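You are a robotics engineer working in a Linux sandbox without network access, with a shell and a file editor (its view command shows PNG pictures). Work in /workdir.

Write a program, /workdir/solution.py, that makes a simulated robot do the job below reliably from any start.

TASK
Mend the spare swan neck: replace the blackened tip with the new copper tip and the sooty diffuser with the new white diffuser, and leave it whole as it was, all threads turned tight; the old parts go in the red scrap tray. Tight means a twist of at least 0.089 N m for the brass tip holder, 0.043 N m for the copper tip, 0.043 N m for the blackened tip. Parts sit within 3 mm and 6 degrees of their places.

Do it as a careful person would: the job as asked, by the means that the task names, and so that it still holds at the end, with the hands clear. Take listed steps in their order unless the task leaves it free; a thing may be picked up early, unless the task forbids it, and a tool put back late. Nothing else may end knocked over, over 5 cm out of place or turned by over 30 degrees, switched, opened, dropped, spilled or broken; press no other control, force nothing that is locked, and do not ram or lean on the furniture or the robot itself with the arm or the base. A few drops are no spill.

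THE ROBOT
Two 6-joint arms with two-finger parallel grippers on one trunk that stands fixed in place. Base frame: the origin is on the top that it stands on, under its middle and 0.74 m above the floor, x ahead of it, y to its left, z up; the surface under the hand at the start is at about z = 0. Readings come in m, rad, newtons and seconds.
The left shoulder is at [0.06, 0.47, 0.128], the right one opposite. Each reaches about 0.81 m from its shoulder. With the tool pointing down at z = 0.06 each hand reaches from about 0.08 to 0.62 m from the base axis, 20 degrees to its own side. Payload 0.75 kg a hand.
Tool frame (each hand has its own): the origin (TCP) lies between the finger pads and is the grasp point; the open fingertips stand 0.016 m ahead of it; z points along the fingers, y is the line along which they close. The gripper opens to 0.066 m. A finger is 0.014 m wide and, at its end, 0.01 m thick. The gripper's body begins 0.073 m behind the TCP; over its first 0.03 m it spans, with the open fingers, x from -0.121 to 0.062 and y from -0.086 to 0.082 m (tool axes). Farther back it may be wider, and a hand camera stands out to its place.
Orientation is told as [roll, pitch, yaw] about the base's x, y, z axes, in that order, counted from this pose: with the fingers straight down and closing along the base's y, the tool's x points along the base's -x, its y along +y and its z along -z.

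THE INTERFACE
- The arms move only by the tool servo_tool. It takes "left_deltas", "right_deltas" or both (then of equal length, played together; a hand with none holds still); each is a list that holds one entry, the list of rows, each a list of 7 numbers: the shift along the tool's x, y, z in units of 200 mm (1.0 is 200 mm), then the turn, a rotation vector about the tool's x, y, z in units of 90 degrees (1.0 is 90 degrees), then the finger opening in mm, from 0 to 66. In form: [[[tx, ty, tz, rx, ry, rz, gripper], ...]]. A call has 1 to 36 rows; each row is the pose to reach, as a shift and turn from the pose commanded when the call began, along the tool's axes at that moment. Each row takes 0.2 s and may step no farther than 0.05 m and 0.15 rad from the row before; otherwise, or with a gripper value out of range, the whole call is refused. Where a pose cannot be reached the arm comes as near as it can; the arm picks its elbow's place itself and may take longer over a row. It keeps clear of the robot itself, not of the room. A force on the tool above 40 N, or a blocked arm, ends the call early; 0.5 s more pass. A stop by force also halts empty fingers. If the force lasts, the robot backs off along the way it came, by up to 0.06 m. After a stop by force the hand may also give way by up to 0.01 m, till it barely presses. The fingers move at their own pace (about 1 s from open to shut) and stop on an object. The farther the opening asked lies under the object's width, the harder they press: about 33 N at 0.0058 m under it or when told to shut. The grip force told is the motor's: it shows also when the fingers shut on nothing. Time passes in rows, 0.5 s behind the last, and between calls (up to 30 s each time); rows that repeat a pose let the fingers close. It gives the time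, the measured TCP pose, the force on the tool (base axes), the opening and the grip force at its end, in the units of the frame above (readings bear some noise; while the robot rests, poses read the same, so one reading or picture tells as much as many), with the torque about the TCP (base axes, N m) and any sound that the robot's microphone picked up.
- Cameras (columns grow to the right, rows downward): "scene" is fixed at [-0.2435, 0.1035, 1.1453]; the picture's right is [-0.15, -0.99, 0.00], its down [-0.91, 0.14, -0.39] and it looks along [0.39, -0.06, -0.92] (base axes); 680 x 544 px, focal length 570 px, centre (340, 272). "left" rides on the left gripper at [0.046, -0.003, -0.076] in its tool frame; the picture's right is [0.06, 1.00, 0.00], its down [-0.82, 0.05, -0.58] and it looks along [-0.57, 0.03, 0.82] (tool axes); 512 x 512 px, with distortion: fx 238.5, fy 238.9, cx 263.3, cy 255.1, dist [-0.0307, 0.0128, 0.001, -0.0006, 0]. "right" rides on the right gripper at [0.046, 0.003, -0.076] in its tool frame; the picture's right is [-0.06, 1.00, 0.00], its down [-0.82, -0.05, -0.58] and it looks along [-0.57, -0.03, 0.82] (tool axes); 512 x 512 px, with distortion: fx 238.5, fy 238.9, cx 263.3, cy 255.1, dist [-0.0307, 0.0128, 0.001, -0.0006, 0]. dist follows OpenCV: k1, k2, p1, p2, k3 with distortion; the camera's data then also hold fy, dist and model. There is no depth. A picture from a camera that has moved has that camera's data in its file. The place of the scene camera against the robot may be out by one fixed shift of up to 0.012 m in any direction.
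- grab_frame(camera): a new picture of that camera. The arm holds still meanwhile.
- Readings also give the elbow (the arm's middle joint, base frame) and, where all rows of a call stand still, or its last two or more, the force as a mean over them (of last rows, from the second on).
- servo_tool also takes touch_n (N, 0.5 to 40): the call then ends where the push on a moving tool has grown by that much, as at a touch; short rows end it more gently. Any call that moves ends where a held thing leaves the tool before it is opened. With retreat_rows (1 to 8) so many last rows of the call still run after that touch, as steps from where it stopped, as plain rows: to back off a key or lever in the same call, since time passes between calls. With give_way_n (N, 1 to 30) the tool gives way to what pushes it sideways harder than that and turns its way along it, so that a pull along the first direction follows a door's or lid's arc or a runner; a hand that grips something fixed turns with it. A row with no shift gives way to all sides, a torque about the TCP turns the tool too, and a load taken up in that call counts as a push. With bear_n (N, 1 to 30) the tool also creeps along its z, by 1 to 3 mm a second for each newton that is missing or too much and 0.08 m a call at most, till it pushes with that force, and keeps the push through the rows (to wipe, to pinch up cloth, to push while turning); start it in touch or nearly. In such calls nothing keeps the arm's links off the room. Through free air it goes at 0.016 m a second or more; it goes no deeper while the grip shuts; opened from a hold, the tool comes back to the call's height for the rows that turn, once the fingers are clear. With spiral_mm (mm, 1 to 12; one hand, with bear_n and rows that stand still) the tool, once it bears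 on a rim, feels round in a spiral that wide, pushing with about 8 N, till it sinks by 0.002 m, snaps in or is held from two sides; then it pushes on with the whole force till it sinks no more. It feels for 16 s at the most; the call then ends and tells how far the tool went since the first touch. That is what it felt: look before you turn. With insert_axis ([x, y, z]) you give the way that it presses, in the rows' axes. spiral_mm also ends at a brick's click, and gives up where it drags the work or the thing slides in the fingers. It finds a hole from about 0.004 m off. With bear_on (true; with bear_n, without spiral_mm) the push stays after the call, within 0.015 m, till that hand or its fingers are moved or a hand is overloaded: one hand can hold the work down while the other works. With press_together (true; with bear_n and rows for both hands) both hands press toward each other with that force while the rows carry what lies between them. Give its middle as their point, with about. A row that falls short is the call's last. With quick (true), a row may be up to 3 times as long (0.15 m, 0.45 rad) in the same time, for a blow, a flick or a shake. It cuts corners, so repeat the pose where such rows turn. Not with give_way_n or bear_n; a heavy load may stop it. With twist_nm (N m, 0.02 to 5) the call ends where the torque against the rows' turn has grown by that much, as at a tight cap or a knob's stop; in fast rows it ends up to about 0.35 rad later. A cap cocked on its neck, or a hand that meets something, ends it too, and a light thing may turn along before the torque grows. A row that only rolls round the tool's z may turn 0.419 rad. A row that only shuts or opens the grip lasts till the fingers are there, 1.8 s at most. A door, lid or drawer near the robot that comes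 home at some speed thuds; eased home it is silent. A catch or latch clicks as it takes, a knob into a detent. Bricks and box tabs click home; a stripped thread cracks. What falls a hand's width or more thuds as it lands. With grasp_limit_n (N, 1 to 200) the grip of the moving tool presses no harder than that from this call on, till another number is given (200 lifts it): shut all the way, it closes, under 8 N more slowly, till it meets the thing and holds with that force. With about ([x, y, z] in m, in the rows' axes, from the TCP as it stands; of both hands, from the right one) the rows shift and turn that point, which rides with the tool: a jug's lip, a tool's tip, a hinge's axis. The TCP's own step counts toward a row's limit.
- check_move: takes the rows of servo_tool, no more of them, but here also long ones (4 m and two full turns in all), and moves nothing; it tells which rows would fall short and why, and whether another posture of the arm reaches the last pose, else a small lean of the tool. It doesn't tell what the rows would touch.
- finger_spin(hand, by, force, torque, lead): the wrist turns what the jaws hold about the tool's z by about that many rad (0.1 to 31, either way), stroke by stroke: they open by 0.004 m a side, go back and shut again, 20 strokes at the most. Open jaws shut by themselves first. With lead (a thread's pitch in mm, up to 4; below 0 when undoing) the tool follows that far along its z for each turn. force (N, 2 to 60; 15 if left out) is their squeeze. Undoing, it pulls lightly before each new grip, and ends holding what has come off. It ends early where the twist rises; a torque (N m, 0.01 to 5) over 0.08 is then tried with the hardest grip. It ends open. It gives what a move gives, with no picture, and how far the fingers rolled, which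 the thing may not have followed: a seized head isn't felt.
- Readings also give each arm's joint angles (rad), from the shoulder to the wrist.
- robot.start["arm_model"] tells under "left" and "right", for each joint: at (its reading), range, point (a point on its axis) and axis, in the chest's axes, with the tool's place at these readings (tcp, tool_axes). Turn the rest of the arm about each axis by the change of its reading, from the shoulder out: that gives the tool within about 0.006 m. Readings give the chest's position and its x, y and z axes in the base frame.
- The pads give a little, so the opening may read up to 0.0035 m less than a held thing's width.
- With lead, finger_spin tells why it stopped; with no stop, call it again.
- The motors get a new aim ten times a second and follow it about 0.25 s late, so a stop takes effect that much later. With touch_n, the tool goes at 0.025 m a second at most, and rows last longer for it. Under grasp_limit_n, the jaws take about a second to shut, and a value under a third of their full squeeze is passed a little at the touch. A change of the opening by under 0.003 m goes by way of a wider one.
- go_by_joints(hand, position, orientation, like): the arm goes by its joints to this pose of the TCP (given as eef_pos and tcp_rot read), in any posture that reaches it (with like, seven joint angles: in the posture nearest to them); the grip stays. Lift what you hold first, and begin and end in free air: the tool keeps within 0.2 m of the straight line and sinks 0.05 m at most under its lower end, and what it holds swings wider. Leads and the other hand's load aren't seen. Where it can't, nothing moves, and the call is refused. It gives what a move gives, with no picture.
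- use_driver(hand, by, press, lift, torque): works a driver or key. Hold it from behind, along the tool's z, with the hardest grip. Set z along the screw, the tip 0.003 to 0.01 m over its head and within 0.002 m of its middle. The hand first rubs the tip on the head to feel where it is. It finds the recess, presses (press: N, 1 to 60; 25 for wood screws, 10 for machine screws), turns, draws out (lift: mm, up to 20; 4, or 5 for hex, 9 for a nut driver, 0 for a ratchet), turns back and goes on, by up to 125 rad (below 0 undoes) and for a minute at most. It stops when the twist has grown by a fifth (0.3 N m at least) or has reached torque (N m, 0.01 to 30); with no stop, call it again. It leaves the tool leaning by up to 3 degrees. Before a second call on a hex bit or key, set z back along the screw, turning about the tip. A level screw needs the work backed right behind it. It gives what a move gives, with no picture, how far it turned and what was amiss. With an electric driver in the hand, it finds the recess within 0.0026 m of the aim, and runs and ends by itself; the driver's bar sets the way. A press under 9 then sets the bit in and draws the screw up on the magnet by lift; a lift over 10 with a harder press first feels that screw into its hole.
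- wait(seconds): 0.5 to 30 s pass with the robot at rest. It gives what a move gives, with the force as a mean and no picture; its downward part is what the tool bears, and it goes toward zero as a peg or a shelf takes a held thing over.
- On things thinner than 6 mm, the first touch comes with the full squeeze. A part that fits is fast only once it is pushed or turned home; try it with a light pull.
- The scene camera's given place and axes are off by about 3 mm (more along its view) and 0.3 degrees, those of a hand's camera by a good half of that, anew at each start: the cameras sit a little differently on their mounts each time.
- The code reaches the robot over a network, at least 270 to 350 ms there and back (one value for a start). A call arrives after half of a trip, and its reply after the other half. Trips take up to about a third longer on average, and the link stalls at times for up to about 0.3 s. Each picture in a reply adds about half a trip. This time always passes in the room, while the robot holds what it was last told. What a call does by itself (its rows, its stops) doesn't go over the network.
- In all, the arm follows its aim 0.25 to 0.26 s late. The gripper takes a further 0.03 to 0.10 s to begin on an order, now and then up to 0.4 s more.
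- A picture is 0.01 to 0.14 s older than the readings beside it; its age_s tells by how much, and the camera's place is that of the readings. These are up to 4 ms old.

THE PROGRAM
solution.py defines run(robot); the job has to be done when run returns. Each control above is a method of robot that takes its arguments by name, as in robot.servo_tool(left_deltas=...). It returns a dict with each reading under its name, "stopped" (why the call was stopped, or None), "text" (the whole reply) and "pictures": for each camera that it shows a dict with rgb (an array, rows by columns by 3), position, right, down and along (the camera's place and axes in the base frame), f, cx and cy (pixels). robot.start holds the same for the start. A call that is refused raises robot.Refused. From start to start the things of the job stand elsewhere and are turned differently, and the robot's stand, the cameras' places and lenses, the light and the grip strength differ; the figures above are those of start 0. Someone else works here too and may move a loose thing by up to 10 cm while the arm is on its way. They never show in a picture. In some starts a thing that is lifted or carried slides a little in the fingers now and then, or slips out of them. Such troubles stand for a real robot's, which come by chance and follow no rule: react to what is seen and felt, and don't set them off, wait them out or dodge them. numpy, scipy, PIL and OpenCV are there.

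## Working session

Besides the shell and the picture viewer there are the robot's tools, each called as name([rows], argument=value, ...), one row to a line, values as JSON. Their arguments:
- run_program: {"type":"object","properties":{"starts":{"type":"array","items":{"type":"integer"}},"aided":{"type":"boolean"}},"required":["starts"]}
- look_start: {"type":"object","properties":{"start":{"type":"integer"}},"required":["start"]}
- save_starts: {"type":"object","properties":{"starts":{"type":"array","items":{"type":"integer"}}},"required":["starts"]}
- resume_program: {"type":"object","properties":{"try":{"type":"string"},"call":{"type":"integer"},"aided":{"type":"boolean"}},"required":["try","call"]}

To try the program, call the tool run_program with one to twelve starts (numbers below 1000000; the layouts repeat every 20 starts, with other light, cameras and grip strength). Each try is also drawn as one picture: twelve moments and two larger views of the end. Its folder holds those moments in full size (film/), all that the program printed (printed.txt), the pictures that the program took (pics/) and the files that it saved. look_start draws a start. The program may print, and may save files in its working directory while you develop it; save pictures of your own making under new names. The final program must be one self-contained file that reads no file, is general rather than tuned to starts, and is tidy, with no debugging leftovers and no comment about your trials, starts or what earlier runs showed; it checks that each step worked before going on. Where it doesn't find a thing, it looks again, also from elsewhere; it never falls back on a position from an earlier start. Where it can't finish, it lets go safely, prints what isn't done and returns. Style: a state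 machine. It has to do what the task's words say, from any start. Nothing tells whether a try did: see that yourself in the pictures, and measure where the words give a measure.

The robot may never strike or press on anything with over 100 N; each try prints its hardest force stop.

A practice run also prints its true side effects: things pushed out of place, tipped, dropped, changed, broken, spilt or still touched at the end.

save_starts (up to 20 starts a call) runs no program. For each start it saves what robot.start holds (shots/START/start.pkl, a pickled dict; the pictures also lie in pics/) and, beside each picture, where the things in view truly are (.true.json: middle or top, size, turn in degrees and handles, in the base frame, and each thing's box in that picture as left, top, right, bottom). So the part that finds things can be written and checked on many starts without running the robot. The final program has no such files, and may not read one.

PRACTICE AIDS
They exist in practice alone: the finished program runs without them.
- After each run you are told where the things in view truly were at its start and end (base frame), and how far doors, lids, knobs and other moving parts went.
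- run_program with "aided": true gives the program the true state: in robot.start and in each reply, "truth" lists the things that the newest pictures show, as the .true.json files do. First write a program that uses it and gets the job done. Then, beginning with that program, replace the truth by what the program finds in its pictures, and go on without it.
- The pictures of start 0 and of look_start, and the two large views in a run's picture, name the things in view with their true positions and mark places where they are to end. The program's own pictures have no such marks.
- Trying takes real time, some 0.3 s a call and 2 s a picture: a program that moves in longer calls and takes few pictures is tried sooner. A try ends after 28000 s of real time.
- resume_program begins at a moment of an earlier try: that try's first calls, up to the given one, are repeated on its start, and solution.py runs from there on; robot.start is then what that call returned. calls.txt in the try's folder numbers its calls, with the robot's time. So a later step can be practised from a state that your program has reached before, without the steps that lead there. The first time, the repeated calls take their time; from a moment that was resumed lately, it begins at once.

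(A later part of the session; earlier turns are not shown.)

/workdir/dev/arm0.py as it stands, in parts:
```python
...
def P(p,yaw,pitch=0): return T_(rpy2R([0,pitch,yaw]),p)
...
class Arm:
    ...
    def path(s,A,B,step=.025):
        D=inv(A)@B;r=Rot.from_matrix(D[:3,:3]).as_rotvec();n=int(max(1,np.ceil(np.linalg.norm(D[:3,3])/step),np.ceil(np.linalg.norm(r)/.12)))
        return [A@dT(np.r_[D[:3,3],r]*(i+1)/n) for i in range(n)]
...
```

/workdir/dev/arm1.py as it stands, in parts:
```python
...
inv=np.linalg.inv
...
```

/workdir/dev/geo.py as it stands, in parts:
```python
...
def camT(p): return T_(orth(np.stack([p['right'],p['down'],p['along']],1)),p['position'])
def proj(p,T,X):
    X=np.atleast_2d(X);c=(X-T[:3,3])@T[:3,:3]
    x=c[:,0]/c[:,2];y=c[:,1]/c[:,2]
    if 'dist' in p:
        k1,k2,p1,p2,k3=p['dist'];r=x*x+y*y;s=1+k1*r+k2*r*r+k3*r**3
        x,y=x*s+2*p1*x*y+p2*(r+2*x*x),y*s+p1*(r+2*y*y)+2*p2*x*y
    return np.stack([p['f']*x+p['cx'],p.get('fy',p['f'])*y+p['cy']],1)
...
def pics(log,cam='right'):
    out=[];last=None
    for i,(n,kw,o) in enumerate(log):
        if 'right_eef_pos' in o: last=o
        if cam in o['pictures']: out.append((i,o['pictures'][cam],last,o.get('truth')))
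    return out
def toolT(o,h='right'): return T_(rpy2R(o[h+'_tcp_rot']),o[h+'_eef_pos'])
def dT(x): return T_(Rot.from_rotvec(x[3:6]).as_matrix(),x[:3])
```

run_program(starts=[1,3,7,9,10,11,13,14,16,19,25,38], aided=true)

```text
start 1: the program ran to its end; ended at 77 s after 73 calls; force stops 0; side effects: none; picture: runs/030_start1/film.png
truly, at the start (base frame, m): swan neck holder middle [0.153, -0.068, 0.075], turned -55.0 degrees; white diffuser middle [0.149, -0.249, 0.028], turned -88.0 degrees; copper tip middle [0.062, -0.344, 0.015], turned -33.0 degrees; nickel gas shroud middle [0.168, -0.09, 0.154], turned -55.0 degrees; blackened tip middle [0.168, -0.09, 0.179], turned -55.0 degrees; red scrap tray top [0.163, 0.141, 0.004], turned -93.0 degrees; spares board middle [0.15, -0.277, 0.013], turned -88.0 degrees
truly, at the end (base frame, m): swan neck holder middle [0.153, -0.068, 0.075], turned -55.0 degrees; white diffuser middle [0.149, -0.249, 0.028], turned -88.0 degrees; copper tip middle [0.062, -0.344, 0.015], turned -33.0 degrees; nickel gas shroud middle [0.168, -0.09, 0.154], turned -55.0 degrees; blackened tip middle [0.168, -0.09, 0.179], turned -55.0 degrees; red scrap tray top [0.163, 0.141, 0.004], turned -93.0 degrees; spares board middle [0.15, -0.277, 0.013], turned -88.0 degrees; neck leaflet middle [0.44, -0.052, 0.133], turned -108.0 degrees
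0 0 right hand would fall short: row 1 (row 1: the arm would meet the robot's body; short by 0.021 m and 0.0 rad; no clear posture reaches the last pose from here; it does with the tool turned by [-0.227, -0.122, 0.0] rad about the base axes)
0 0.8 right hand would fall short: row 1 (row 1: the arm would meet the robot's body; short by 0.053 m and 0.279 rad; no clear posture reaches the last pose from here)
0 1.57 right hand would fall short: row 1 (row 1: the arm would meet the robot's body; short by 0.077 m and 0.82 rad; no clear posture reaches the last pose from here)
0 2.4 right hand would fall short: row 1 (row 1: the arm would meet the robot's body; short by 0.077 m and 1.239 rad; no clear posture reaches the last pose from here)
0 3.0 right hand would fall short: row 1 (row 1: the arm would meet the robot's body; short by 0.081 m and 1.641 rad; no clear posture reaches the last pose from here; it does with the tool turned by [-0.262, 0.035, 0.0] rad about the base axes)
-0.2 0 every row is in reach
-0.2 0.8 right hand would fall short: row 1 (row 1: the arm would meet the robot's body; short by 0.057 m and 0.314 rad; no clear posture reaches the last pose from here)
-0.2 1.57 right hand would fall short: row 1 (row 1: the arm would meet the robot's body; short by 0.073 m and 0.768 rad; no clear posture reaches the last pose from here)
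-0.2 2.4 right hand would fall short: row 1 (row 1: the arm would meet the robot's body; short by 0.073 m and 1.187 rad; no clear posture reaches the last pose from here)
-0.2 3.0 right hand would fall short: row 1 (row 1: the arm would meet the robot's body; short by 0.078 m and 1.571 rad; no clear posture reaches the last pose from here; it does with the tool turned by [0.035, 0.262, -0.052] rad about the base axes)
-0.4 0 every row is in reach
-0.4 0.8 right hand would fall short: row 1 (row 1: the arm would meet the robot's body; short by 0.06 m and 0.367 rad; no clear posture reaches the last pose from here)
-0.4 1.57 right hand would fall short: row 1 (row 1: the arm would meet the robot's body; short by 0.068 m and 0.75 rad; no clear posture reaches the last pose from here)
-0.4 2.4 right hand would fall short: row 1 (row 1: the arm would meet the robot's body; short by 0.071 m and 1.152 rad; no clear posture reaches the last pose from here)
-0.4 3.0 right hand would fall short: row 1 (row 1: the arm would meet the robot's body; short by 0.074 m and 1.501 rad; another posture of the arm reaches the last pose)

start 3: the program ran to its end; ended at 75 s after 73 calls; force stops 0; side effects: none; picture: runs/030_start3/film.png
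truly, at the start (base frame, m): swan neck holder middle [0.18, -0.064, 0.075], turned -144.0 degrees; white diffuser middle [0.109, -0.234, 0.028], turned -106.0 degrees; copper tip middle [0.13, -0.366, 0.015], turned -117.0 degrees; nickel gas shroud middle [0.159, -0.079, 0.154], turned -144.0 degrees; blackened tip middle [0.159, -0.079, 0.179], turned -144.0 degrees; red scrap tray top [0.157, 0.155, 0.004], turned -104.0 degrees; spares board middle [0.101, -0.261, 0.013], turned -106.0 degrees; neck leaflet middle [0.447, -0.086, 0.133], turned -91.0 degrees
truly, at the end (base frame, m): swan neck holder middle [0.18, -0.064, 0.075], turned -144.0 degrees; white diffuser middle [0.109, -0.234, 0.028], turned -106.0 degrees; copper tip middle [0.13, -0.366, 0.015], turned -117.0 degrees; nickel gas shroud middle [0.159, -0.079, 0.154], turned -144.0 degrees; blackened tip middle [0.159, -0.079, 0.179], turned -144.0 degrees; red scrap tray top [0.157, 0.155, 0.004], turned -104.0 degrees; spares board middle [0.101, -0.261, 0.013], turned -106.0 degrees; neck leaflet middle [0.447, -0.086, 0.133], turned -91.0 degrees
0 0 right hand would fall short: row 1 (row 1: the arm would meet the robot's body; short by 0.021 m and 0.0 rad; no clear posture reaches the last pose from here; it does with the tool turned by [-0.227, -0.14, 0.0] rad about the base axes)
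0 0.8 right hand would fall short: row 1 (row 1: the arm would meet the robot's body; short by 0.05 m and 0.279 rad; no clear posture reaches the last pose from here)
0 1.57 right hand would fall short: row 1 (row 1: the arm would meet the robot's body; short by 0.077 m and 0.803 rad; no clear posture reaches the last pose from here)
0 2.4 right hand would fall short: row 1 (row 1: the arm would meet the robot's body; short by 0.077 m and 1.239 rad; no clear posture reaches the last pose from here)
0 3.0 right hand would fall short: row 1 (row 1: the arm would meet the robot's body; short by 0.082 m and 1.658 rad; no clear posture reaches the last pose from here; it does with the tool turned by [-0.262, 0.035, 0.0] rad about the base axes)
-0.2 0 every row is in reach
-0.2 0.8 right hand would fall short: row 1 (row 1: the arm would meet the robot's body; short by 0.054 m and 0.297 rad; no clear posture reaches the last pose from here)
-0.2 1.57 right hand would fall short: row 1 (row 1: the arm would meet the robot's body; short by 0.073 m and 0.768 rad; no clear posture reaches the last pose from here)
-0.2 2.4 right hand would fall short: row 1 (row 1: the arm would meet the robot's body; short by 0.075 m and 1.204 rad; no clear posture reaches the last pose from here)
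-0.2 3.0 right hand would fall short: row 1 (row 1: the arm would meet the robot's body; short by 0.078 m and 1.588 rad; no clear posture reaches the last pose from here; it does with the tool turned by [0.035, 0.262, -0.052] rad about the base axes)
-0.4 0 every row is in reach
-0.4 0.8 right hand would fall short: row 1 (row 1: the arm would meet the robot's body; short by 0.057 m and 0.332 rad; no clear posture reaches the last pose from here)
-0.4 1.57 right hand would fall short: row 1 (row 1: the arm would meet the robot's body; short by 0.068 m and 0.75 rad; no clear posture reaches the last pose from here)
-0.4 2.4 right hand would fall short: row 1 (row 1: the arm would meet the robot's body; short by 0.071 m and 1.169 rad; no clear posture reaches the last pose from here)
-0.4 3.0 right hand would fall short: row 1 (row 1: the arm would meet the robot's body; short by 0.074 m and 1.501 rad; another posture of the arm reaches the last pose)

start 7: the program ran to its end; ended at 71 s after 58 calls; force stops 0; side effects: none; picture: runs/030_start7/film.png
truly, at the start (base frame, m): swan neck holder middle [0.183, -0.07, 0.075], turned -78.0 degrees; white diffuser middle [0.129, -0.233, 0.028], turned -83.0 degrees; copper tip middle [0.205, -0.198, 0.015], turned 97.0 degrees; nickel gas shroud middle [0.189, -0.096, 0.154], turned -78.0 degrees; blackened tip middle [0.189, -0.096, 0.179], turned -78.0 degrees; red scrap tray top [0.148, 0.121, 0.004], turned -83.0 degrees; spares board middle [0.132, -0.261, 0.013], turned -83.0 degrees; neck leaflet middle [0.42, -0.067, 0.133], turned -103.0 degrees
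truly, at the end (base frame, m): swan neck holder middle [0.183, -0.07, 0.075], turned -78.0 degrees; white diffuser middle [0.129, -0.233, 0.028], turned -83.0 degrees; copper tip middle [0.205, -0.198, 0.015], turned 97.0 degrees; nickel gas shroud middle [0.189, -0.096, 0.154], turned -78.0 degrees; blackened tip middle [0.189, -0.096, 0.179], turned -78.0 degrees; red scrap tray top [0.148, 0.121, 0.004], turned -83.0 degrees; spares board middle [0.132, -0.261, 0.013], turned -83.0 degrees; neck leaflet middle [0.42, -0.067, 0.133], turned -103.0 degrees

start 9: the program ran to its end; ended at 68 s after 58 calls; force stops 0; side effects: none; picture: runs/030_start9/film.png
truly, at the start (base frame, m): swan neck holder middle [0.174, -0.059, 0.075], turned -112.0 degrees; white diffuser middle [0.167, -0.218, 0.028], turned -91.0 degrees; nickel gas shroud middle [0.164, -0.084, 0.154], turned -112.0 degrees; red scrap tray top [0.112, 0.154, 0.004], turned -112.0 degrees; spares board middle [0.166, -0.246, 0.013], turned -91.0 degrees; neck leaflet middle [0.448, -0.074, 0.133], turned -81.0 degrees
truly, at the end (base frame, m): swan neck holder middle [0.174, -0.059, 0.075], turned -112.0 degrees; white diffuser middle [0.167, -0.218, 0.028], turned -91.0 degrees; copper tip middle [0.088, -0.199, 0.015], turned 81.0 degrees; nickel gas shroud middle [0.164, -0.084, 0.154], turned -112.0 degrees; red scrap tray top [0.112, 0.154, 0.004], turned -112.0 degrees; spares board middle [0.166, -0.246, 0.013], turned -91.0 degrees; neck leaflet middle [0.448, -0.074, 0.133], turned -81.0 degrees

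start 10: the program ran to its end; ended at 71 s after 58 calls; force stops 0; side effects: none; picture: runs/030_start10/film.png
truly, at the start (base frame, m): swan neck holder middle [0.209, -0.039, 0.075], turned -86.0 degrees; white diffuser middle [0.112, -0.216, 0.028], turned -86.0 degrees; nickel gas shroud middle [0.211, -0.066, 0.154], turned -86.0 degrees; red scrap tray top [0.105, 0.138, 0.004], turned -103.0 degrees; neck leaflet middle [0.433, -0.071, 0.133], turned -97.0 degrees; spares board middle [0.114, -0.244, 0.013], turned -86.0 degrees
truly, at the end (base frame, m): swan neck holder middle [0.209, -0.039, 0.075], turned -86.0 degrees; white diffuser middle [0.112, -0.216, 0.028], turned -86.0 degrees; copper tip middle [0.071, -0.27, 0.015], turned 80.0 degrees; nickel gas shroud middle [0.211, -0.066, 0.154], turned -86.0 degrees; red scrap tray top [0.105, 0.138, 0.004], turned -103.0 degrees; spares board middle [0.114, -0.244, 0.013], turned -86.0 degrees; neck leaflet middle [0.433, -0.071, 0.133], turned -97.0 degrees

start 11: the program ran to its end; ended at 74 s after 58 calls; force stops 0; side effects: none; picture: runs/030_start11/film.png
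truly, at the start (base frame, m): swan neck holder middle [0.259, -0.042, 0.075], turned -88.0 degrees; white diffuser middle [0.183, -0.225, 0.028], turned -121.0 degrees; copper tip middle [0.123, -0.095, 0.015], turned 23.0 degrees; nickel gas shroud middle [0.26, -0.069, 0.154], turned -88.0 degrees; blackened tip middle [0.26, -0.069, 0.179], turned -88.0 degrees; red scrap tray top [0.163, 0.144, 0.004], turned -90.0 degrees; neck leaflet middle [0.446, -0.051, 0.133], turned -86.0 degrees; spares board middle [0.169, -0.249, 0.013], turned -121.0 degrees
truly, at the end (base frame, m): swan neck holder middle [0.259, -0.042, 0.075], turned -88.0 degrees; white diffuser middle [0.183, -0.225, 0.028], turned -121.0 degrees; copper tip middle [0.123, -0.095, 0.015], turned 23.0 degrees; nickel gas shroud middle [0.26, -0.069, 0.154], turned -88.0 degrees; blackened tip middle [0.26, -0.069, 0.179], turned -88.0 degrees; red scrap tray top [0.163, 0.144, 0.004], turned -90.0 degrees; spares board middle [0.169, -0.249, 0.013], turned -121.0 degrees; neck leaflet middle [0.446, -0.051, 0.133], turned -86.0 degrees

start 13: the program ran to its end; ended at 71 s after 58 calls; force stops 0; side effects: none; picture: runs/030_start13/film.png
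truly, at the start (base frame, m): swan neck holder middle [0.216, -0.061, 0.075], turned -39.0 degrees; white diffuser middle [0.106, -0.212, 0.028], turned -88.0 degrees; copper tip middle [0.203, -0.233, 0.015], turned -65.0 degrees; nickel gas shroud middle [0.237, -0.077, 0.154], turned -39.0 degrees; blackened tip middle [0.237, -0.077, 0.179], turned -39.0 degrees; red scrap tray top [0.109, 0.137, 0.004], turned -80.0 degrees; spares board middle [0.107, -0.24, 0.013], turned -88.0 degrees; neck leaflet middle [0.483, -0.058, 0.133], turned -87.0 degrees
truly, at the end (base frame, m): swan neck holder middle [0.216, -0.061, 0.075], turned -39.0 degrees; white diffuser middle [0.106, -0.212, 0.028], turned -88.0 degrees; copper tip middle [0.203, -0.233, 0.015], turned -65.0 degrees; nickel gas shroud middle [0.237, -0.077, 0.154], turned -39.0 degrees; red scrap tray top [0.109, 0.137, 0.004], turned -80.0 degrees; spares board middle [0.107, -0.24, 0.013], turned -88.0 degrees

start 14: the program ran to its end; ended at 69 s after 58 calls; force stops 0; side effects: none; picture: runs/030_start14/film.png
truly, at the start (base frame, m): swan neck holder middle [0.158, -0.079, 0.075], turned -65.0 degrees; white diffuser middle [0.101, -0.259, 0.028], turned -68.0 degrees; copper tip middle [0.021, -0.265, 0.015], turned -54.0 degrees; nickel gas shroud middle [0.169, -0.104, 0.154], turned -65.0 degrees; red scrap tray top [0.119, 0.102, 0.004], turned -94.0 degrees; spares board middle [0.112, -0.284, 0.013], turned -68.0 degrees; neck leaflet middle [0.398, -0.083, 0.133], turned -93.0 degrees
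truly, at the end (base frame, m): swan neck holder middle [0.158, -0.079, 0.075], turned -65.0 degrees; white diffuser middle [0.101, -0.259, 0.028], turned -68.0 degrees; copper tip middle [0.021, -0.265, 0.015], turned -54.0 degrees; nickel gas shroud middle [0.169, -0.104, 0.154], turned -65.0 degrees; red scrap tray top [0.119, 0.102, 0.004], turned -94.0 degrees; spares board middle [0.112, -0.284, 0.013], turned -68.0 degrees; neck leaflet middle [0.398, -0.083, 0.133], turned -93.0 degrees

start 16: the program ran to its end; ended at 77 s after 73 calls; force stops 0; side effects: none; picture: runs/030_start16/film.png
truly, at the start (base frame, m): swan neck holder middle [0.192, -0.062, 0.075], turned -99.0 degrees; white diffuser middle [0.121, -0.214, 0.028], turned -108.0 degrees; copper tip middle [0.156, -0.348, 0.015], turned -123.0 degrees; nickel gas shroud middle [0.188, -0.088, 0.154], turned -99.0 degrees; red scrap tray top [0.146, 0.14, 0.004], turned -101.0 degrees; spares board middle [0.112, -0.241, 0.013], turned -108.0 degrees
truly, at the end (base frame, m): swan neck holder middle [0.192, -0.062, 0.075], turned -99.0 degrees; white diffuser middle [0.121, -0.214, 0.028], turned -108.0 degrees; copper tip middle [0.156, -0.348, 0.015], turned -123.0 degrees; nickel gas shroud middle [0.188, -0.088, 0.154], turned -99.0 degrees; red scrap tray top [0.146, 0.14, 0.004], turned -101.0 degrees; spares board middle [0.112, -0.241, 0.013], turned -108.0 degrees; neck leaflet middle [0.426, -0.045, 0.133], turned -81.0 degrees
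 the last pose from here; it does with the tool turned by [-0.244, 0.087, 0.0] rad about the base axes)
0 0.8 right hand would fall short: row 1 (row 1: the arm would meet the robot's body; short by 0.056 m and 0.297 rad; no clear posture reaches the last pose from here)
0 1.57 right hand would fall short: row 1 (row 1: the arm would meet the robot's body; short by 0.077 m and 0.82 rad; no clear posture reaches the last pose from here)
0 2.4 right hand would fall short: row 1 (row 1: the arm would meet the robot's body; short by 0.077 m and 1.239 rad; no clear posture reaches the last pose from here)
0 3.0 right hand would fall short: row 1 (row 1: the arm would meet the robot's body; short by 0.08 m and 1.606 rad; no clear posture reaches the last pose from here; it does with the tool turned by [-0.262, 0.052, 0.0] rad about the base axes)
-0.2 0 right hand would fall short: row 1 (row 1: the arm would meet the robot's body; short by 0.008 m and 0.017 rad; another posture of the arm reaches the last pose)
-0.2 0.8 right hand would fall short: row 1 (row 1: the arm would meet the robot's body; short by 0.059 m and 0.332 rad; no clear posture reaches the last pose from here)
-0.2 1.57 right hand would fall short: row 1 (row 1: the arm would meet the robot's body; short by 0.073 m and 0.768 rad; no clear posture reaches the last pose from here)
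-0.2 2.4 right hand would fall short: row 1 (row 1: the arm would meet the robot's body; short by 0.073 m and 1.187 rad; no clear posture reaches the last pose from here)
-0.2 3.0 right hand would fall short: row 1 (row 1: the arm would meet the robot's body; short by 0.077 m and 1.571 rad; no clear posture reaches the last pose from here; it does with the tool turned by [0.052, 0.244, -0.052] rad about the base axes)
-0.4 0 every row is in reach
-0.4 0.8 right hand would fall short: row 1 (row 1: the arm would meet the robot's body; short by 0.062 m and 0.367 rad; no clear posture reaches the last pose from here)
-0.4 1.57 right hand would fall short: row 1 (row 1: the arm would meet the robot's body; short by 0.069 m and 0.75 rad; no clear posture reaches the last pose from here)
-0.4 2.4 right hand would fall short: row 1 (row 1: the arm would meet the robot's body; short by 0.069 m and 1.117 rad; no clear posture reaches the last pose from here)
-0.4 3.0 right hand would fall short: row 1 (row 1: the arm would meet the robot's body; short by 0.074 m and 1.484 rad; another posture of the arm reaches the last pose)

start 19: the program ran to its end; ended at 73 s after 58 calls; force stops 0; side effects: none; picture: runs/030_start19/film.png
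truly, at the start (base frame, m): swan neck holder middle [0.192, -0.068, 0.075], turned -113.0 degrees; white diffuser middle [0.091, -0.254, 0.028], turned -69.0 degrees; copper tip middle [0.071, -0.324, 0.029], turned -24.0 degrees; nickel gas shroud middle [0.181, -0.093, 0.154], turned -113.0 degrees; blackened tip middle [0.181, -0.093, 0.179], turned -113.0 degrees; red scrap tray top [0.165, 0.156, 0.004], turned -118.0 degrees; spares board middle [0.101, -0.28, 0.013], turned -69.0 degrees; neck leaflet middle [0.463, -0.086, 0.133], turned -100.0 degrees
truly, at the end (base frame, m): swan neck holder middle [0.192, -0.068, 0.075], turned -113.0 degrees; white diffuser middle [0.091, -0.254, 0.028], turned -69.0 degrees; copper tip middle [0.071, -0.324, 0.029], turned -24.0 degrees; nickel gas shroud middle [0.181, -0.093, 0.154], turned -113.0 degrees; blackened tip middle [0.181, -0.093, 0.179], turned -113.0 degrees; red scrap tray top [0.165, 0.156, 0.004], turned -118.0 degrees; spares board middle [0.101, -0.28, 0.013], turned -69.0 degrees; neck leaflet middle [0.463, -0.086, 0.133], turned -100.0 degrees

start 25: the program ran to its end; ended at 70 s after 58 calls; force stops 0; side effects: none; picture: runs/030_start25/film.png
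truly, at the start (base frame, m): swan neck holder middle [0.22, -0.056, 0.075], turned -85.0 degrees; white diffuser middle [0.143, -0.214, 0.028], turned -107.0 degrees; copper tip middle [0.127, -0.135, 0.015], turned 86.0 degrees; nickel gas shroud middle [0.222, -0.082, 0.154], turned -85.0 degrees; red scrap tray top [0.153, 0.133, 0.004], turned -71.0 degrees; neck leaflet middle [0.422, -0.091, 0.133], turned -97.0 degrees; spares board middle [0.134, -0.241, 0.013], turned -107.0 degrees
truly, at the end (base frame, m): swan neck holder middle [0.22, -0.056, 0.075], turned -85.0 degrees; white diffuser middle [0.143, -0.214, 0.028], turned -107.0 degrees; copper tip middle [0.127, -0.135, 0.015], turned 86.0 degrees; nickel gas shroud middle [0.222, -0.082, 0.154], turned -85.0 degrees; red scrap tray top [0.153, 0.133, 0.004], turned -71.0 degrees; spares board middle [0.134, -0.241, 0.013], turned -107.0 degrees; neck leaflet middle [0.422, -0.091, 0.133], turned -97.0 degrees

start 38: the program ran to its end; ended at 73 s after 58 calls; force stops 0; side effects: none; picture: runs/030_start38/film.png
truly, at the start (base frame, m): swan neck holder middle [0.205, -0.035, 0.075], turned -63.0 degrees; white diffuser middle [0.158, -0.252, 0.028], turned -61.0 degrees; copper tip middle [0.061, -0.223, 0.015], turned -167.0 degrees; nickel gas shroud middle [0.217, -0.058, 0.154], turned -63.0 degrees; red scrap tray top [0.166, 0.154, 0.004], turned -91.0 degrees; spares board middle [0.171, -0.277, 0.013], turned -61.0 degrees; neck leaflet middle [0.462, -0.069, 0.133], turned -90.0 degrees
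truly, at the end (base frame, m): swan neck holder middle [0.205, -0.035, 0.075], turned -63.0 degrees; white diffuser middle [0.158, -0.252, 0.028], turned -61.0 degrees; copper tip middle [0.061, -0.223, 0.015], turned -167.0 degrees; nickel gas shroud middle [0.217, -0.058, 0.154], turned -63.0 degrees; red scrap tray top [0.166, 0.154, 0.004], turned -91.0 degrees; spares board middle [0.171, -0.277, 0.013], turned -61.0 degrees; neck leaflet middle [0.462, -0.069, 0.133], turned -90.0 degrees
```

```bash
cd /workdir && python3 - <<'E'
import sys;sys.path.insert(0,'dev')
from geo import *
ims=[]
for r in (10,19,1):
    log=pickle.load(open(f'runs/030_start{r}/log.pkl','rb'));P=pics(log)
    c=[t for i,p,o,T in P for t in T if 'copper' in t['name']][-1]
    row=[]
    for i,p,o,T in P[-6:]:
        u=proj(p,camT(p),c['centre'])[0];u=np.clip(u,70,442).astype(int)
        row.append(cv2.resize(p['rgb'][u[1]-70:u[1]+70,u[0]-70:u[0]+70,::-1],(320,320),interpolation=cv2.INTER_CUBIC))
    ims.append(np.hstack(row));print(c)
cv2.imwrite('v/m.png',np.vstack(ims))
ims=[]
for r in (1, 3, 7, 9, 10, 11, 13, 14, 16, 19, 25, 38):
    log=pickle.load(open(f'runs/030_start{r}/log.pkl','rb'));P=pics(log);ims.append(cv2.resize(P[4][1]['rgb'][...,::-1],(320,320),interpolation=cv2.INTER_AREA))
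cv2.imwrite('v/m2.png',np.vstack([np.hstack(ims[:6]),np.hstack(ims[6:])]))
E
```

```text
{'name': 'copper tip', 'centre': [0.071, -0.27, 0.015], 'size': [0.01, 0.01, 0.03], 'yaw': 80.0, 'tilt': 0, 'foot_top_z': [0.0, 0.03]}
{'name': 'copper tip', 'centre': [0.071, -0.324, 0.029], 'size': [0.01, 0.01, 0.03], 'yaw': -24.0, 'tilt': 6, 'foot_top_z': [0.013, 0.044]}
{'name': 'copper tip', 'centre': [0.062, -0.344, 0.015], 'size': [0.01, 0.01, 0.03], 'yaw': -33.0, 'tilt': 0, 'foot_top_z': [0.0, 0.03]}
```

View /workdir/v/m.png

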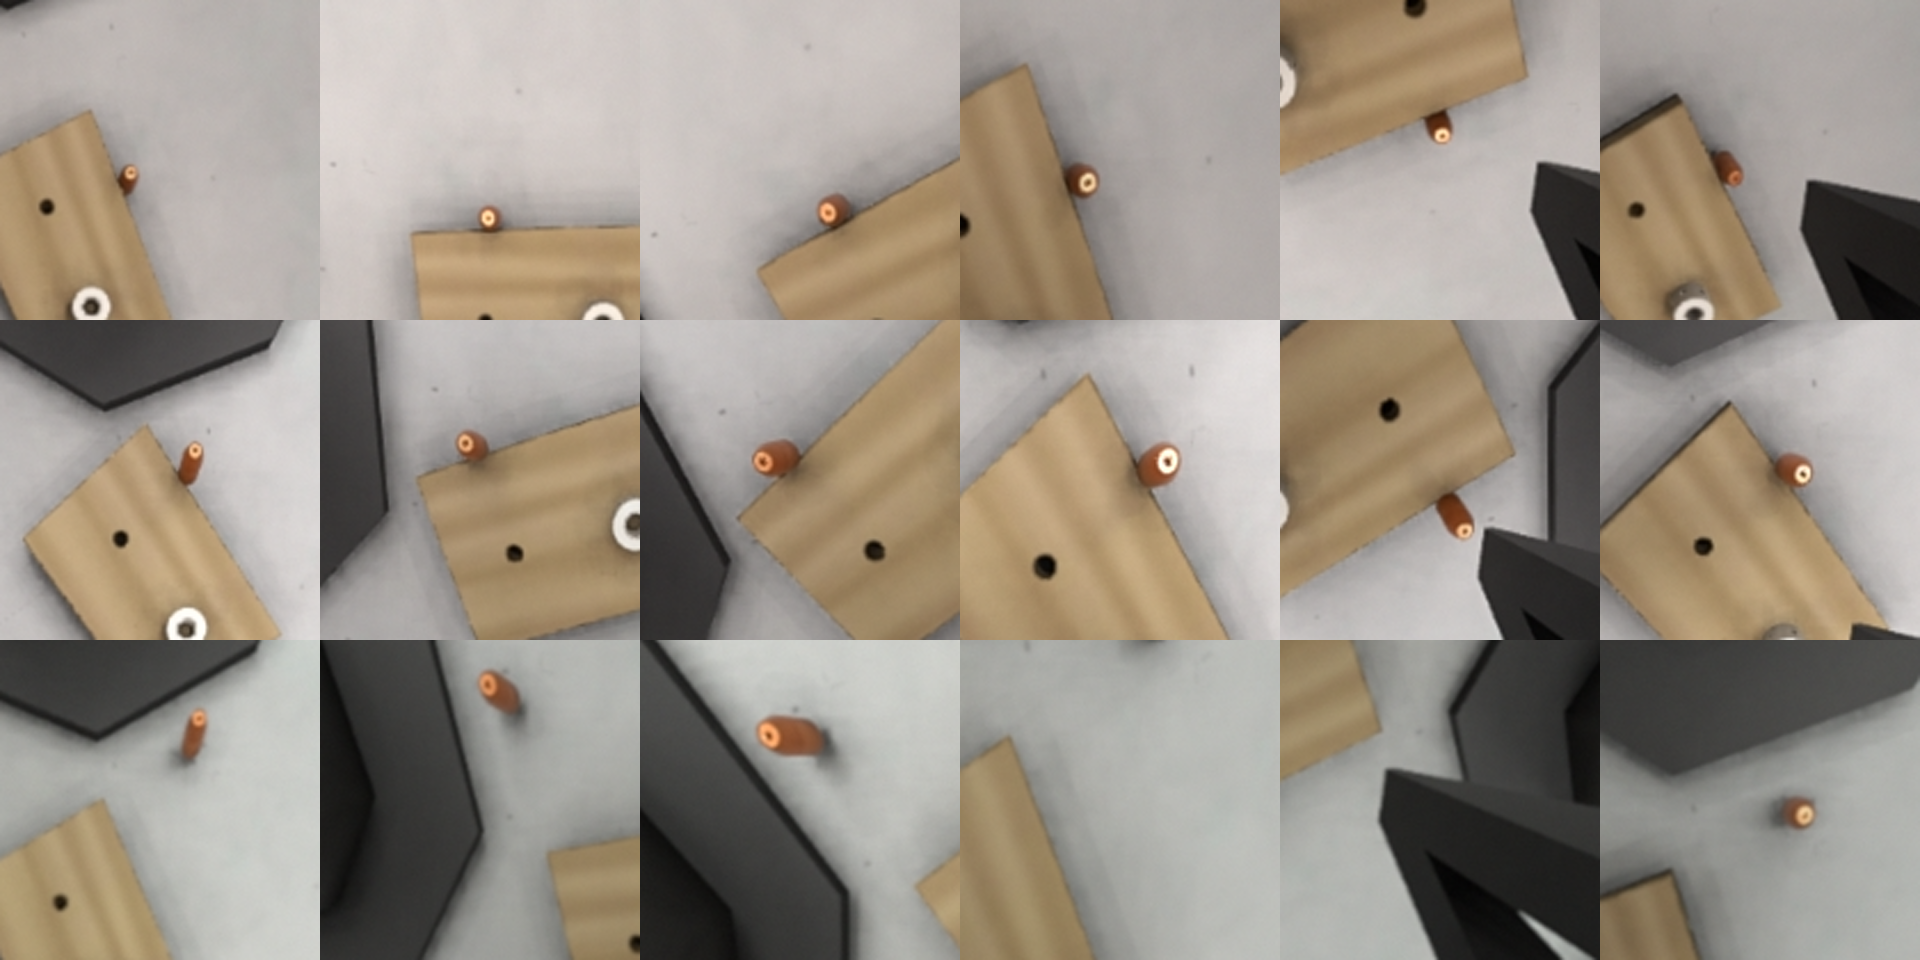

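View /workdir/v/m2.png

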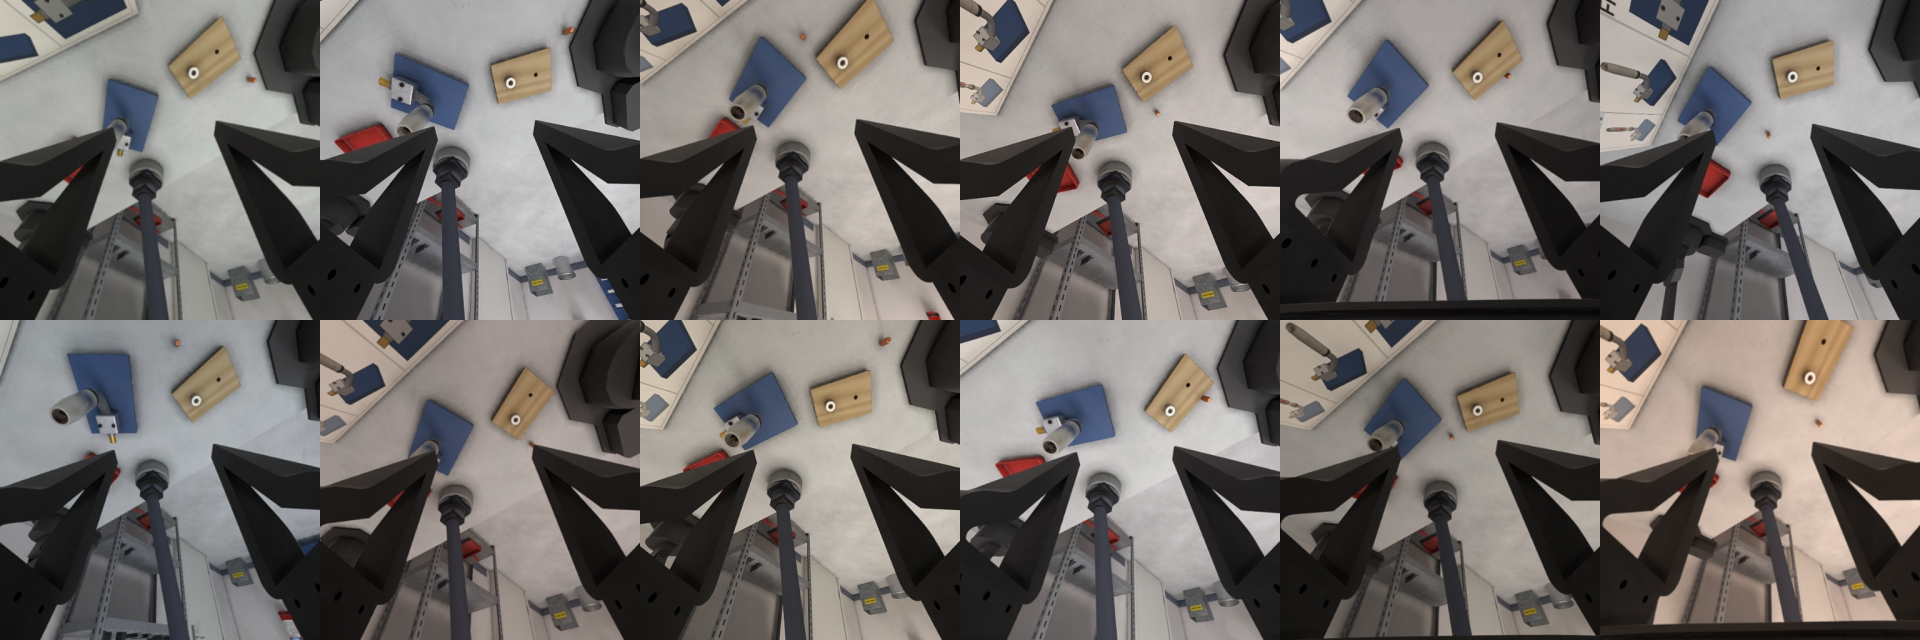

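```bash
cd /workdir && python3 - <<'E'
import sys;sys.path.insert(0,'dev')
from geo import *
np.set_printoptions(precision=4,suppress=True,linewidth=200)
ims=[]
for r in (1, 3, 7, 9, 10, 11, 13, 14, 16, 19, 25, 38):
    log=pickle.load(open(f'runs/030_start{r}/log.pkl','rb'));P=pics(log)
    i,p,o,T=P[1];X=np.linalg.inv(toolT(o))@camT(p)
    print(r,o['right_width'],P[0][2]['right_width'],p['f'],p['fy'],p['cx'],p['cy'],p['dist'],X[:3,3],Rot.from_matrix(X[:3,:3]).as_rotvec(),p['rgb'].shape)
    if r==1:
        for k in(0,1): ims.append(cv2.resize((255*(P[k][1]['rgb'][...,::-1]/255.)**.6).astype(np.uint8),(960,960),interpolation=cv2.INTER_CUBIC))
cv2.imwrite('v/m.png',np.hstack(ims))
E
```

```text
1 0.0117 0.066 238.5 238.9 263.3 255.1 [-0.0307  0.0128  0.001  -0.0006  0.    ] [ 0.0458  0.004  -0.076 ] [-0.4671 -0.4982  1.5732] (512, 512, 3)
3 0.0126 0.0661 238.5 238.9 263.3 255.1 [-0.0307  0.0128  0.001  -0.0006  0.    ] [ 0.0475  0.0021 -0.076 ] [-0.4706 -0.4981  1.5745] (512, 512, 3)
7 0.0117 0.0659 238.5 238.9 263.3 255.1 [-0.0307  0.0128  0.001  -0.0006  0.    ] [ 0.0454  0.0018 -0.0762] [-0.4665 -0.4995  1.5743] (512, 512, 3)
9 0.0122 0.0661 238.5 238.9 263.3 255.1 [-0.0307  0.0128  0.001  -0.0006  0.    ] [ 0.0473  0.0034 -0.0761] [-0.4685 -0.4966  1.5747] (512, 512, 3)
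10 0.0127 0.066 238.5 238.9 263.3 255.1 [-0.0307  0.0128  0.001  -0.0006  0.    ] [ 0.0451  0.003  -0.0761] [-0.4657 -0.4997  1.575 ] (512, 512, 3)
11 0.0123 0.0661 238.5 238.9 263.3 255.1 [-0.0307  0.0128  0.001  -0.0006  0.    ] [ 0.0469  0.0035 -0.0759] [-0.4702 -0.4982  1.5773] (512, 512, 3)
13 0.0123 0.066 238.5 238.9 263.3 255.1 [-0.0307  0.0128  0.001  -0.0006  0.    ] [ 0.0453  0.0021 -0.0759] [-0.4686 -0.4964  1.5754] (512, 512, 3)
14 0.0123 0.066 238.5 238.9 263.3 255.1 [-0.0307  0.0128  0.001  -0.0006  0.    ] [ 0.0468  0.0019 -0.0759] [-0.4706 -0.4988  1.576 ] (512, 512, 3)
16 0.0121 0.0661 238.5 238.9 263.3 255.1 [-0.0307  0.0128  0.001  -0.0006  0.    ] [ 0.0465  0.0019 -0.0761] [-0.4681 -0.4989  1.5744] (512, 512, 3)
19 0.012 0.0662 238.5 238.9 263.3 255.1 [-0.0307  0.0128  0.001  -0.0006  0.    ] [ 0.0472  0.002  -0.0759] [-0.4698 -0.4965  1.5734] (512, 512, 3)
25 0.0116 0.0661 238.5 238.9 263.3 255.1 [-0.0307  0.0128  0.001  -0.0006  0.    ] [ 0.0489  0.0021 -0.0745] [-0.4685 -0.4984  1.5745] (512, 512, 3)
38 0.0122 0.0661 238.5 238.9 263.3 255.1 [-0.0307  0.0128  0.001  -0.0006  0.    ] [ 0.0467  0.0019 -0.0758] [-0.4693 -0.4969  1.5751] (512, 512, 3)
```

View /workdir/v/m.png

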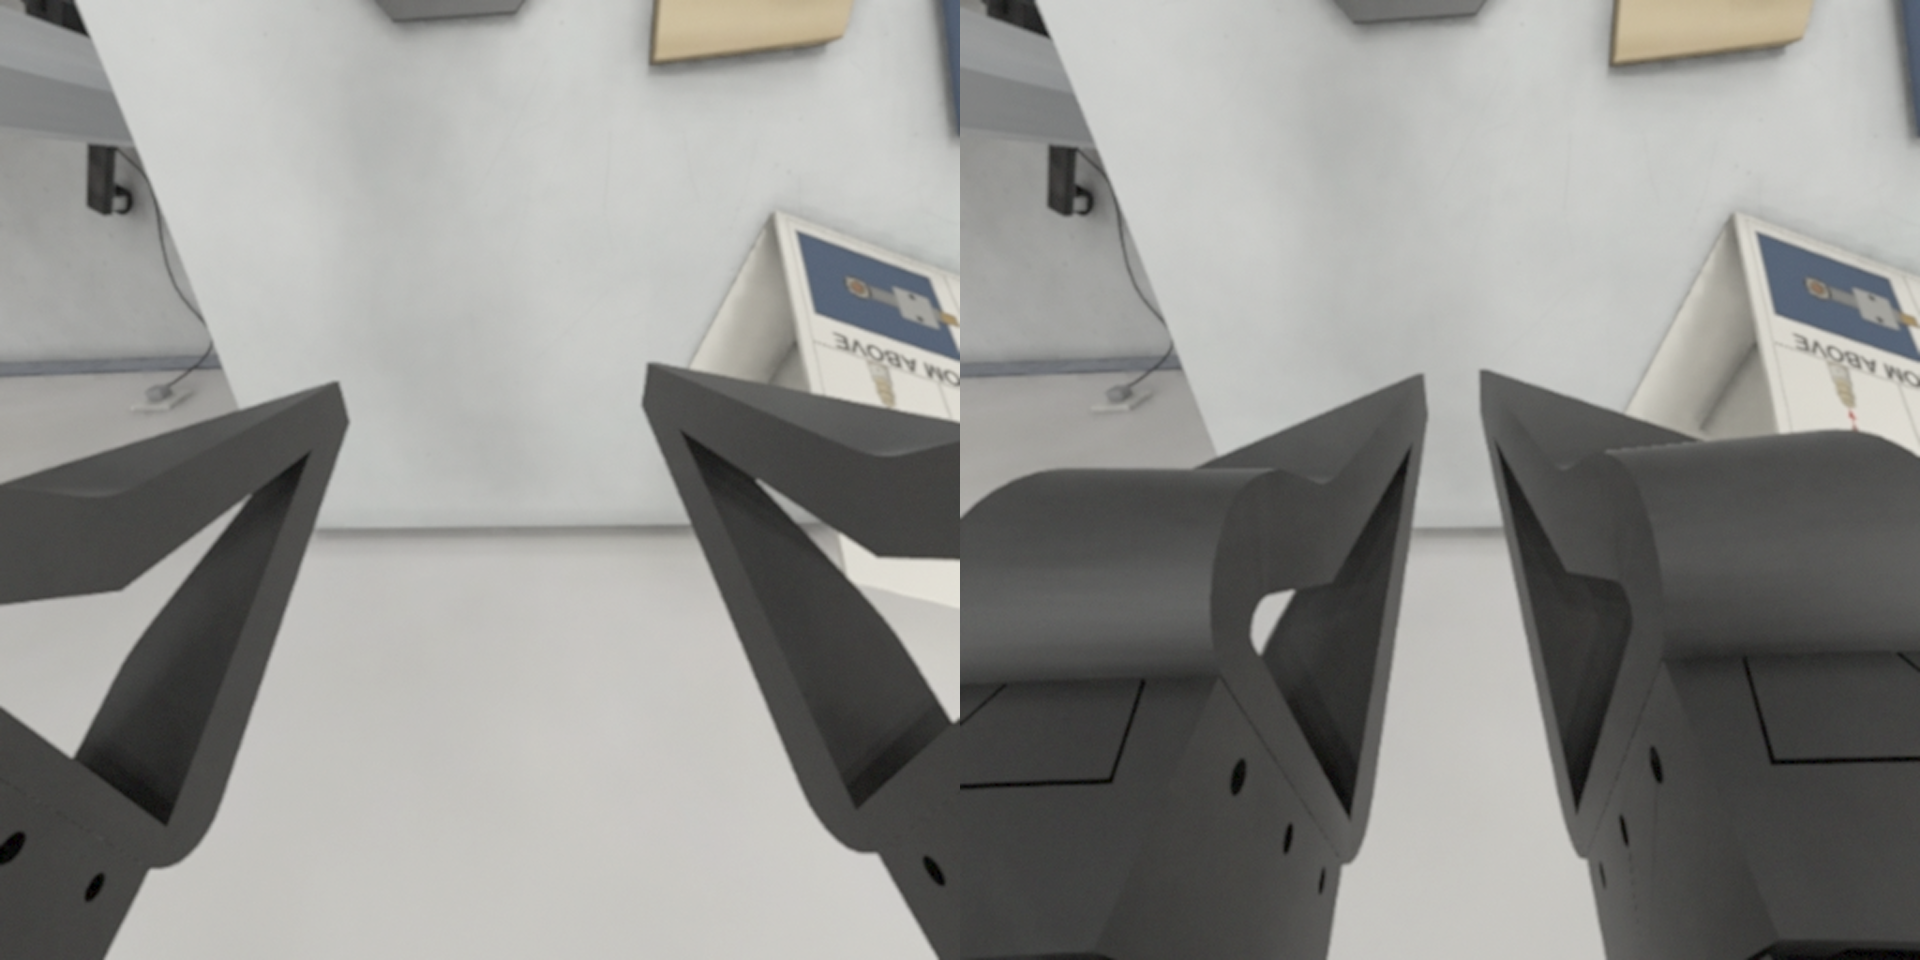

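```bash
mkdir -p /workdir/src && cd /workdir && cat > dev/f1.py <<'E'
from geo import *
np.set_printoptions(precision=2,suppress=True,linewidth=200)
S=(1, 3, 7, 9, 10, 11, 13, 14, 16, 19, 25, 38)
D={}
for r in S:
    log=pickle.load(open(f'../runs/030_start{r}/log.pkl','rb'));P=pics(log)
    D[r]=[(p,np.linalg.inv(toolT(o))@camT(p),o['right_width']) for i,p,o,T in P[:4]]
def samp(img,uv):
    uv=uv.astype(np.float32);return cv2.remap(img,uv[...,0],uv[...,1],cv2.INTER_LINEAR,borderMode=cv2.BORDER_REPLICATE)
def model(m,w):
    A,B,C,E=m[:3],m[3:6],m[6:9],m[9:12];X=[];T=[]
    for s in(1,-1):
        for a,b,n in((E,A,24),(A,B,12),(B,C,24)):
            t=np.linspace(.05 if n>12 else .2,.95 if n>12 else .8,n)[:,None];x=a+(b-a)*t
            X.append((x+[0,w/2,0])*[1,s,1]);T.append(np.tile((b-a)*[1,s,1]*s,(n,1)))
    return np.vstack(X),np.vstack(T)
def find(p,T,X,Dd,w):
    u=proj(p,T,X);t=proj(p,T,X+1e-3*Dd)-u;n=t[:,::-1]*[1,-1];n/=np.linalg.norm(n,axis=1)[:,None]
    s=np.arange(-w-3,w+3.01,.5);g=samp(p['rgb'].astype(np.float32).mean(2),u[:,None]+s[None,:,None]*n[:,None])
    d=np.zeros_like(g);d[:,2:-2]=abs(g[:,4:]-g[:,:-4]);d[:,:6]=0;d[:,-6:]=0;k=d.argmax(1);r=np.arange(len(u))[:,None]
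    win=g[r,k[:,None]+np.arange(-5,6)];dd=np.diff(win,axis=1)**2
    off=(dd*np.arange(-4.5,5)).sum(1)/(dd.sum(1)+1e-9)*.5+s[k]
    return u+off[:,None]*n,n,(d.max(1)>35)&(np.minimum(win[:,0],win[:,-1])<70)
# initial corners by triangulation of hand-picked pixels
(p0,X0,w0),(p1,X1,w1)=D[1][:2]
def tri(obs):
    return least_squares(lambda x:np.concatenate([proj(p,X,(x+[0,w/2,0])*[1,s,1])[0]-(np.array(u)+.5)/1.875+.5 for p,X,w,s,u in obs]),[0,0,.0]).x
A=tri([(p0,X0,w0,-1,(339,381)),(p0,X0,w0,1,(649,362)),(p1,X1,w1,-1,(463,373)),(p1,X1,w1,1,(521,369))])
B=tri([(p0,X0,w0,-1,(348,421)),(p0,X0,w0,1,(642,404)),(p1,X1,w1,-1,(467,413)),(p1,X1,w1,1,(520,410))])
C=tri([(p0,X0,w0,-1,(219,805)),(p0,X0,w0,1,(800,792)),(p1,X1,w1,-1,(408,800)),(p1,X1,w1,1,(608,797))])
E=tri([(p0,X0,w0,-1,(120,447)),(p0,X0,w0,1,(880,410)),(p1,X1,w1,-1,(290,444)),(p1,X1,w1,1,(690,425))])
print(A*1000,B*1000,C*1000,E*1000)
m0=np.r_[A,B,C,E];m=m0.copy();H=np.zeros((len(S),6));pr=np.array([.002]*3+[.003]*3)
for w in(10,6,3,2):
    O=[[(p,X,wd,*find(p,X@dT(h),*model(m,wd),w)) for p,X,wd in D[r]] for r,h in zip(S,H)]
    def res(x,only=False):
        m=x[:12];H=x[12:].reshape(-1,6)
        R=[np.concatenate([((proj(p,X@dT(h),model(m,wd)[0])-q)*n).sum(1)[ok] for p,X,wd,q,n,ok in o]) for o,h in zip(O,H)]
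        return R if only else np.concatenate(R+[(H/pr).ravel()*.5,(m-m0)/.003*.5])
    x=least_squares(res,np.r_[m,H.ravel()],loss='soft_l1',f_scale=.4,x_scale=.001).x;m=x[:12];H=x[12:].reshape(-1,6)
print((m*1000).reshape(4,3))
for r,h,R in zip(S,H,res(x,True)):
    X=D[r][0][1];print(r,len(R),np.median(abs(R)).round(2),'given',X[:3,3]*1000,'fit',(X@dT(h))[:3,3]*1000,np.degrees(h[3:]))
pickle.dump((m,H),open('fing.pkl','wb'))
E
cd dev && time python3 f1.py
```

```text
[ 8.79  0.97 18.06] [-0.44  0.57 16.62] [-29.28   9.15 -50.07] [ 13.09  24.89 -16.85]
[[  9.24   0.02  17.24]
 [ -0.93  -0.15  16.69]
 [-18.58   6.99 -30.1 ]
 [ 12.92  21.36 -17.97]]
1 263 0.2 given [ 45.63   4.15 -75.99] fit [ 43.9    2.68 -73.75] [0.16 0.18 0.2 ]
3 240 0.42 given [ 47.48   2.12 -75.88] fit [ 44.69   7.55 -73.74] [-0.09 -2.78 -0.81]
7 277 0.17 given [ 45.38   1.67 -76.19] fit [ 43.62   2.8  -74.24] [-0.04 -0.12 -0.01]
9 263 0.41 given [ 47.33   3.51 -75.99] fit [ 45.02   7.99 -73.77] [-0.2  -2.31 -0.93]
10 281 0.97 given [ 45.13   2.99 -76.11] fit [ 47.55   0.2  -79.23] [0.01 0.28 0.18]
11 259 0.33 given [ 47.15   3.32 -75.92] fit [ 47.55   4.   -75.61] [ 0.09  0.08 -0.42]
13 270 0.17 given [ 45.38   2.35 -75.79] fit [ 47.53   2.99 -76.26] [0.01 0.33 0.15]
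14 266 0.21 given [ 46.93   1.94 -75.78] fit [ 47.91   4.1  -75.54] [ 0.09 -0.59 -0.25]
16 291 0.26 given [ 46.48   1.87 -75.97] fit [ 47.61   4.5  -75.63] [-0.1  -0.23 -0.04]
19 287 0.28 given [ 47.23   2.24 -75.88] fit [ 48.9    6.1  -75.94] [ 0.03 -2.1   0.09]
25 280 0.72 given [ 48.92   2.27 -74.67] fit [ 45.04   1.57 -76.98] [-0.09 -0.37  0.33]
38 266 0.23 given [ 46.8    1.89 -75.82] fit [ 46.81   3.18 -78.05] [ 0.03 -0.17 -0.01]
real	3m49.338s
user	3m57.719s
sys	0m0.657s
```

```bash
cd /workdir && python3 - <<'E'
import sys;sys.path.insert(0,'dev')
from geo import *
np.set_printoptions(precision=1,suppress=True,linewidth=200)
im=np.full((1024,1024,3),255,np.uint8)
import colorsys
for s in range(20):
    o=pickle.load(open(f'shots/{s}/start.pkl','rb'));p=o['pictures']['right'];X=np.linalg.inv(toolT(o))@camT(p)
    g=cv2.resize(p['rgb'].mean(2).astype(np.float32),(1024,1024),interpolation=cv2.INTER_CUBIC);m=(g<75).astype(np.uint8)
    m=cv2.morphologyEx(m,cv2.MORPH_OPEN,np.ones((3,3)))
    n,lab=cv2.connectedComponents(m);out=[]
    for l in {lab[900,60],lab[900,1000]}:
        c=max(cv2.findContours((lab==l).astype(np.uint8),cv2.RETR_EXTERNAL,cv2.CHAIN_APPROX_NONE)[0],key=len)
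        cv2.polylines(im,[c],True,tuple(int(255*x) for x in colorsys.hsv_to_rgb(s/20,1,.8)))
    print(s,p['f'],p['cx'],p['cy'],X[:3,3]*1000,np.degrees(Rot.from_matrix(X[:3,:3]).as_euler('zyx')),proj(p,X,[[.009,.033,.017],[.009,-.033,.017]]).ravel(),o['pictures']['scene']['f'])
cv2.imwrite('v/m.png',im[300:])
E
```

```text
0 238.5 263.3 255.1 [ 47.3   3.8 -76.2] [ 94.2 -35.1   2.4] [340.1 196.7 181.2 205.7] 570.0
1 238.5 263.3 255.1 [ 45.6   4.1 -76. ] [ 94.1 -34.9   2.4] [340.  193.9 179.4 202.8] 747.3
2 238.5 263.3 255.1 [ 46.9   3.7 -76. ] [ 94.2 -35.1   2.4] [340.4 196.1 180.9 205.1] 747.3
3 238.5 263.3 255.1 [ 47.5   2.1 -75.9] [ 94.3 -35.    2.4] [344.3 197.5 185.  206.6] 584.0
4 238.5 263.3 255.1 [ 46.7   1.7 -75.9] [ 94.1 -35.    2.4] [345.7 195.8 185.6 204.7] 590.9
5 238.5 263.3 255.1 [ 45.2   2.9 -75.7] [ 94.1 -35.1   2.4] [343.4 192.4 181.8 201.3] 592.4
6 238.5 263.3 255.1 [ 47.8   2.3 -76. ] [ 94.2 -35.    2.3] [343.3 198.4 184.5 207.4] 747.3
7 238.5 263.3 255.1 [ 45.4   1.7 -76.2] [ 94.3 -35.    2.5] [346.1 192.5 185.3 201.7] 747.3
8 238.5 263.3 255.1 [ 47.7   2.9 -76. ] [ 94.1 -35.    2.3] [342.  198.3 183.1 207. ] 618.3
9 238.5 263.3 255.1 [ 47.3   3.5 -76. ] [ 94.2 -35.    2.4] [340.7 197.6 181.6 206.7] 512.5
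10 238.5 263.3 255.1 [ 45.1   3.  -76.1] [ 94.3 -35.    2.6] [343.5 192.1 182.5 201.4] 486.9
11 238.5 263.3 255.1 [ 47.2   3.3 -75.9] [ 94.4 -35.    2.4] [341.2 196.8 181.8 206.3] 624.6
12 238.5 263.3 255.1 [ 46.7   3.7 -75.8] [ 94.2 -35.    2.3] [340.2 196.1 180.2 205.3] 603.5
13 238.5 263.3 255.1 [ 45.4   2.3 -75.8] [ 94.3 -35.    2.5] [344.7 192.9 183.4 202.2] 747.3
14 238.5 263.3 255.1 [ 46.9   1.9 -75.8] [ 94.3 -35.1   2.4] [345.  195.8 185.  205.2] 747.3
15 238.5 263.3 255.1 [ 47.6   2.2 -76.2] [ 94.2 -35.    2.5] [344.3 197.8 185.5 206.7] 747.3
16 238.5 263.3 255.1 [ 46.5   1.9 -76. ] [ 94.3 -35.    2.5] [345.2 195.  185.1 204.3] 468.4
17 238.5 263.3 255.1 [ 46.9   3.5 -75.9] [ 94.2 -34.9   2.5] [341.2 197.1 181.6 206.1] 656.3
18 238.5 263.3 255.1 [ 47.5   2.8 -76. ] [ 94.2 -35.    2.3] [342.2 197.9 183.1 207. ] 544.6
19 238.5 263.3 255.1 [ 47.2   2.2 -75.9] [ 94.1 -35.1   2.4] [344.  197.  184.5 205.8] 747.3
```

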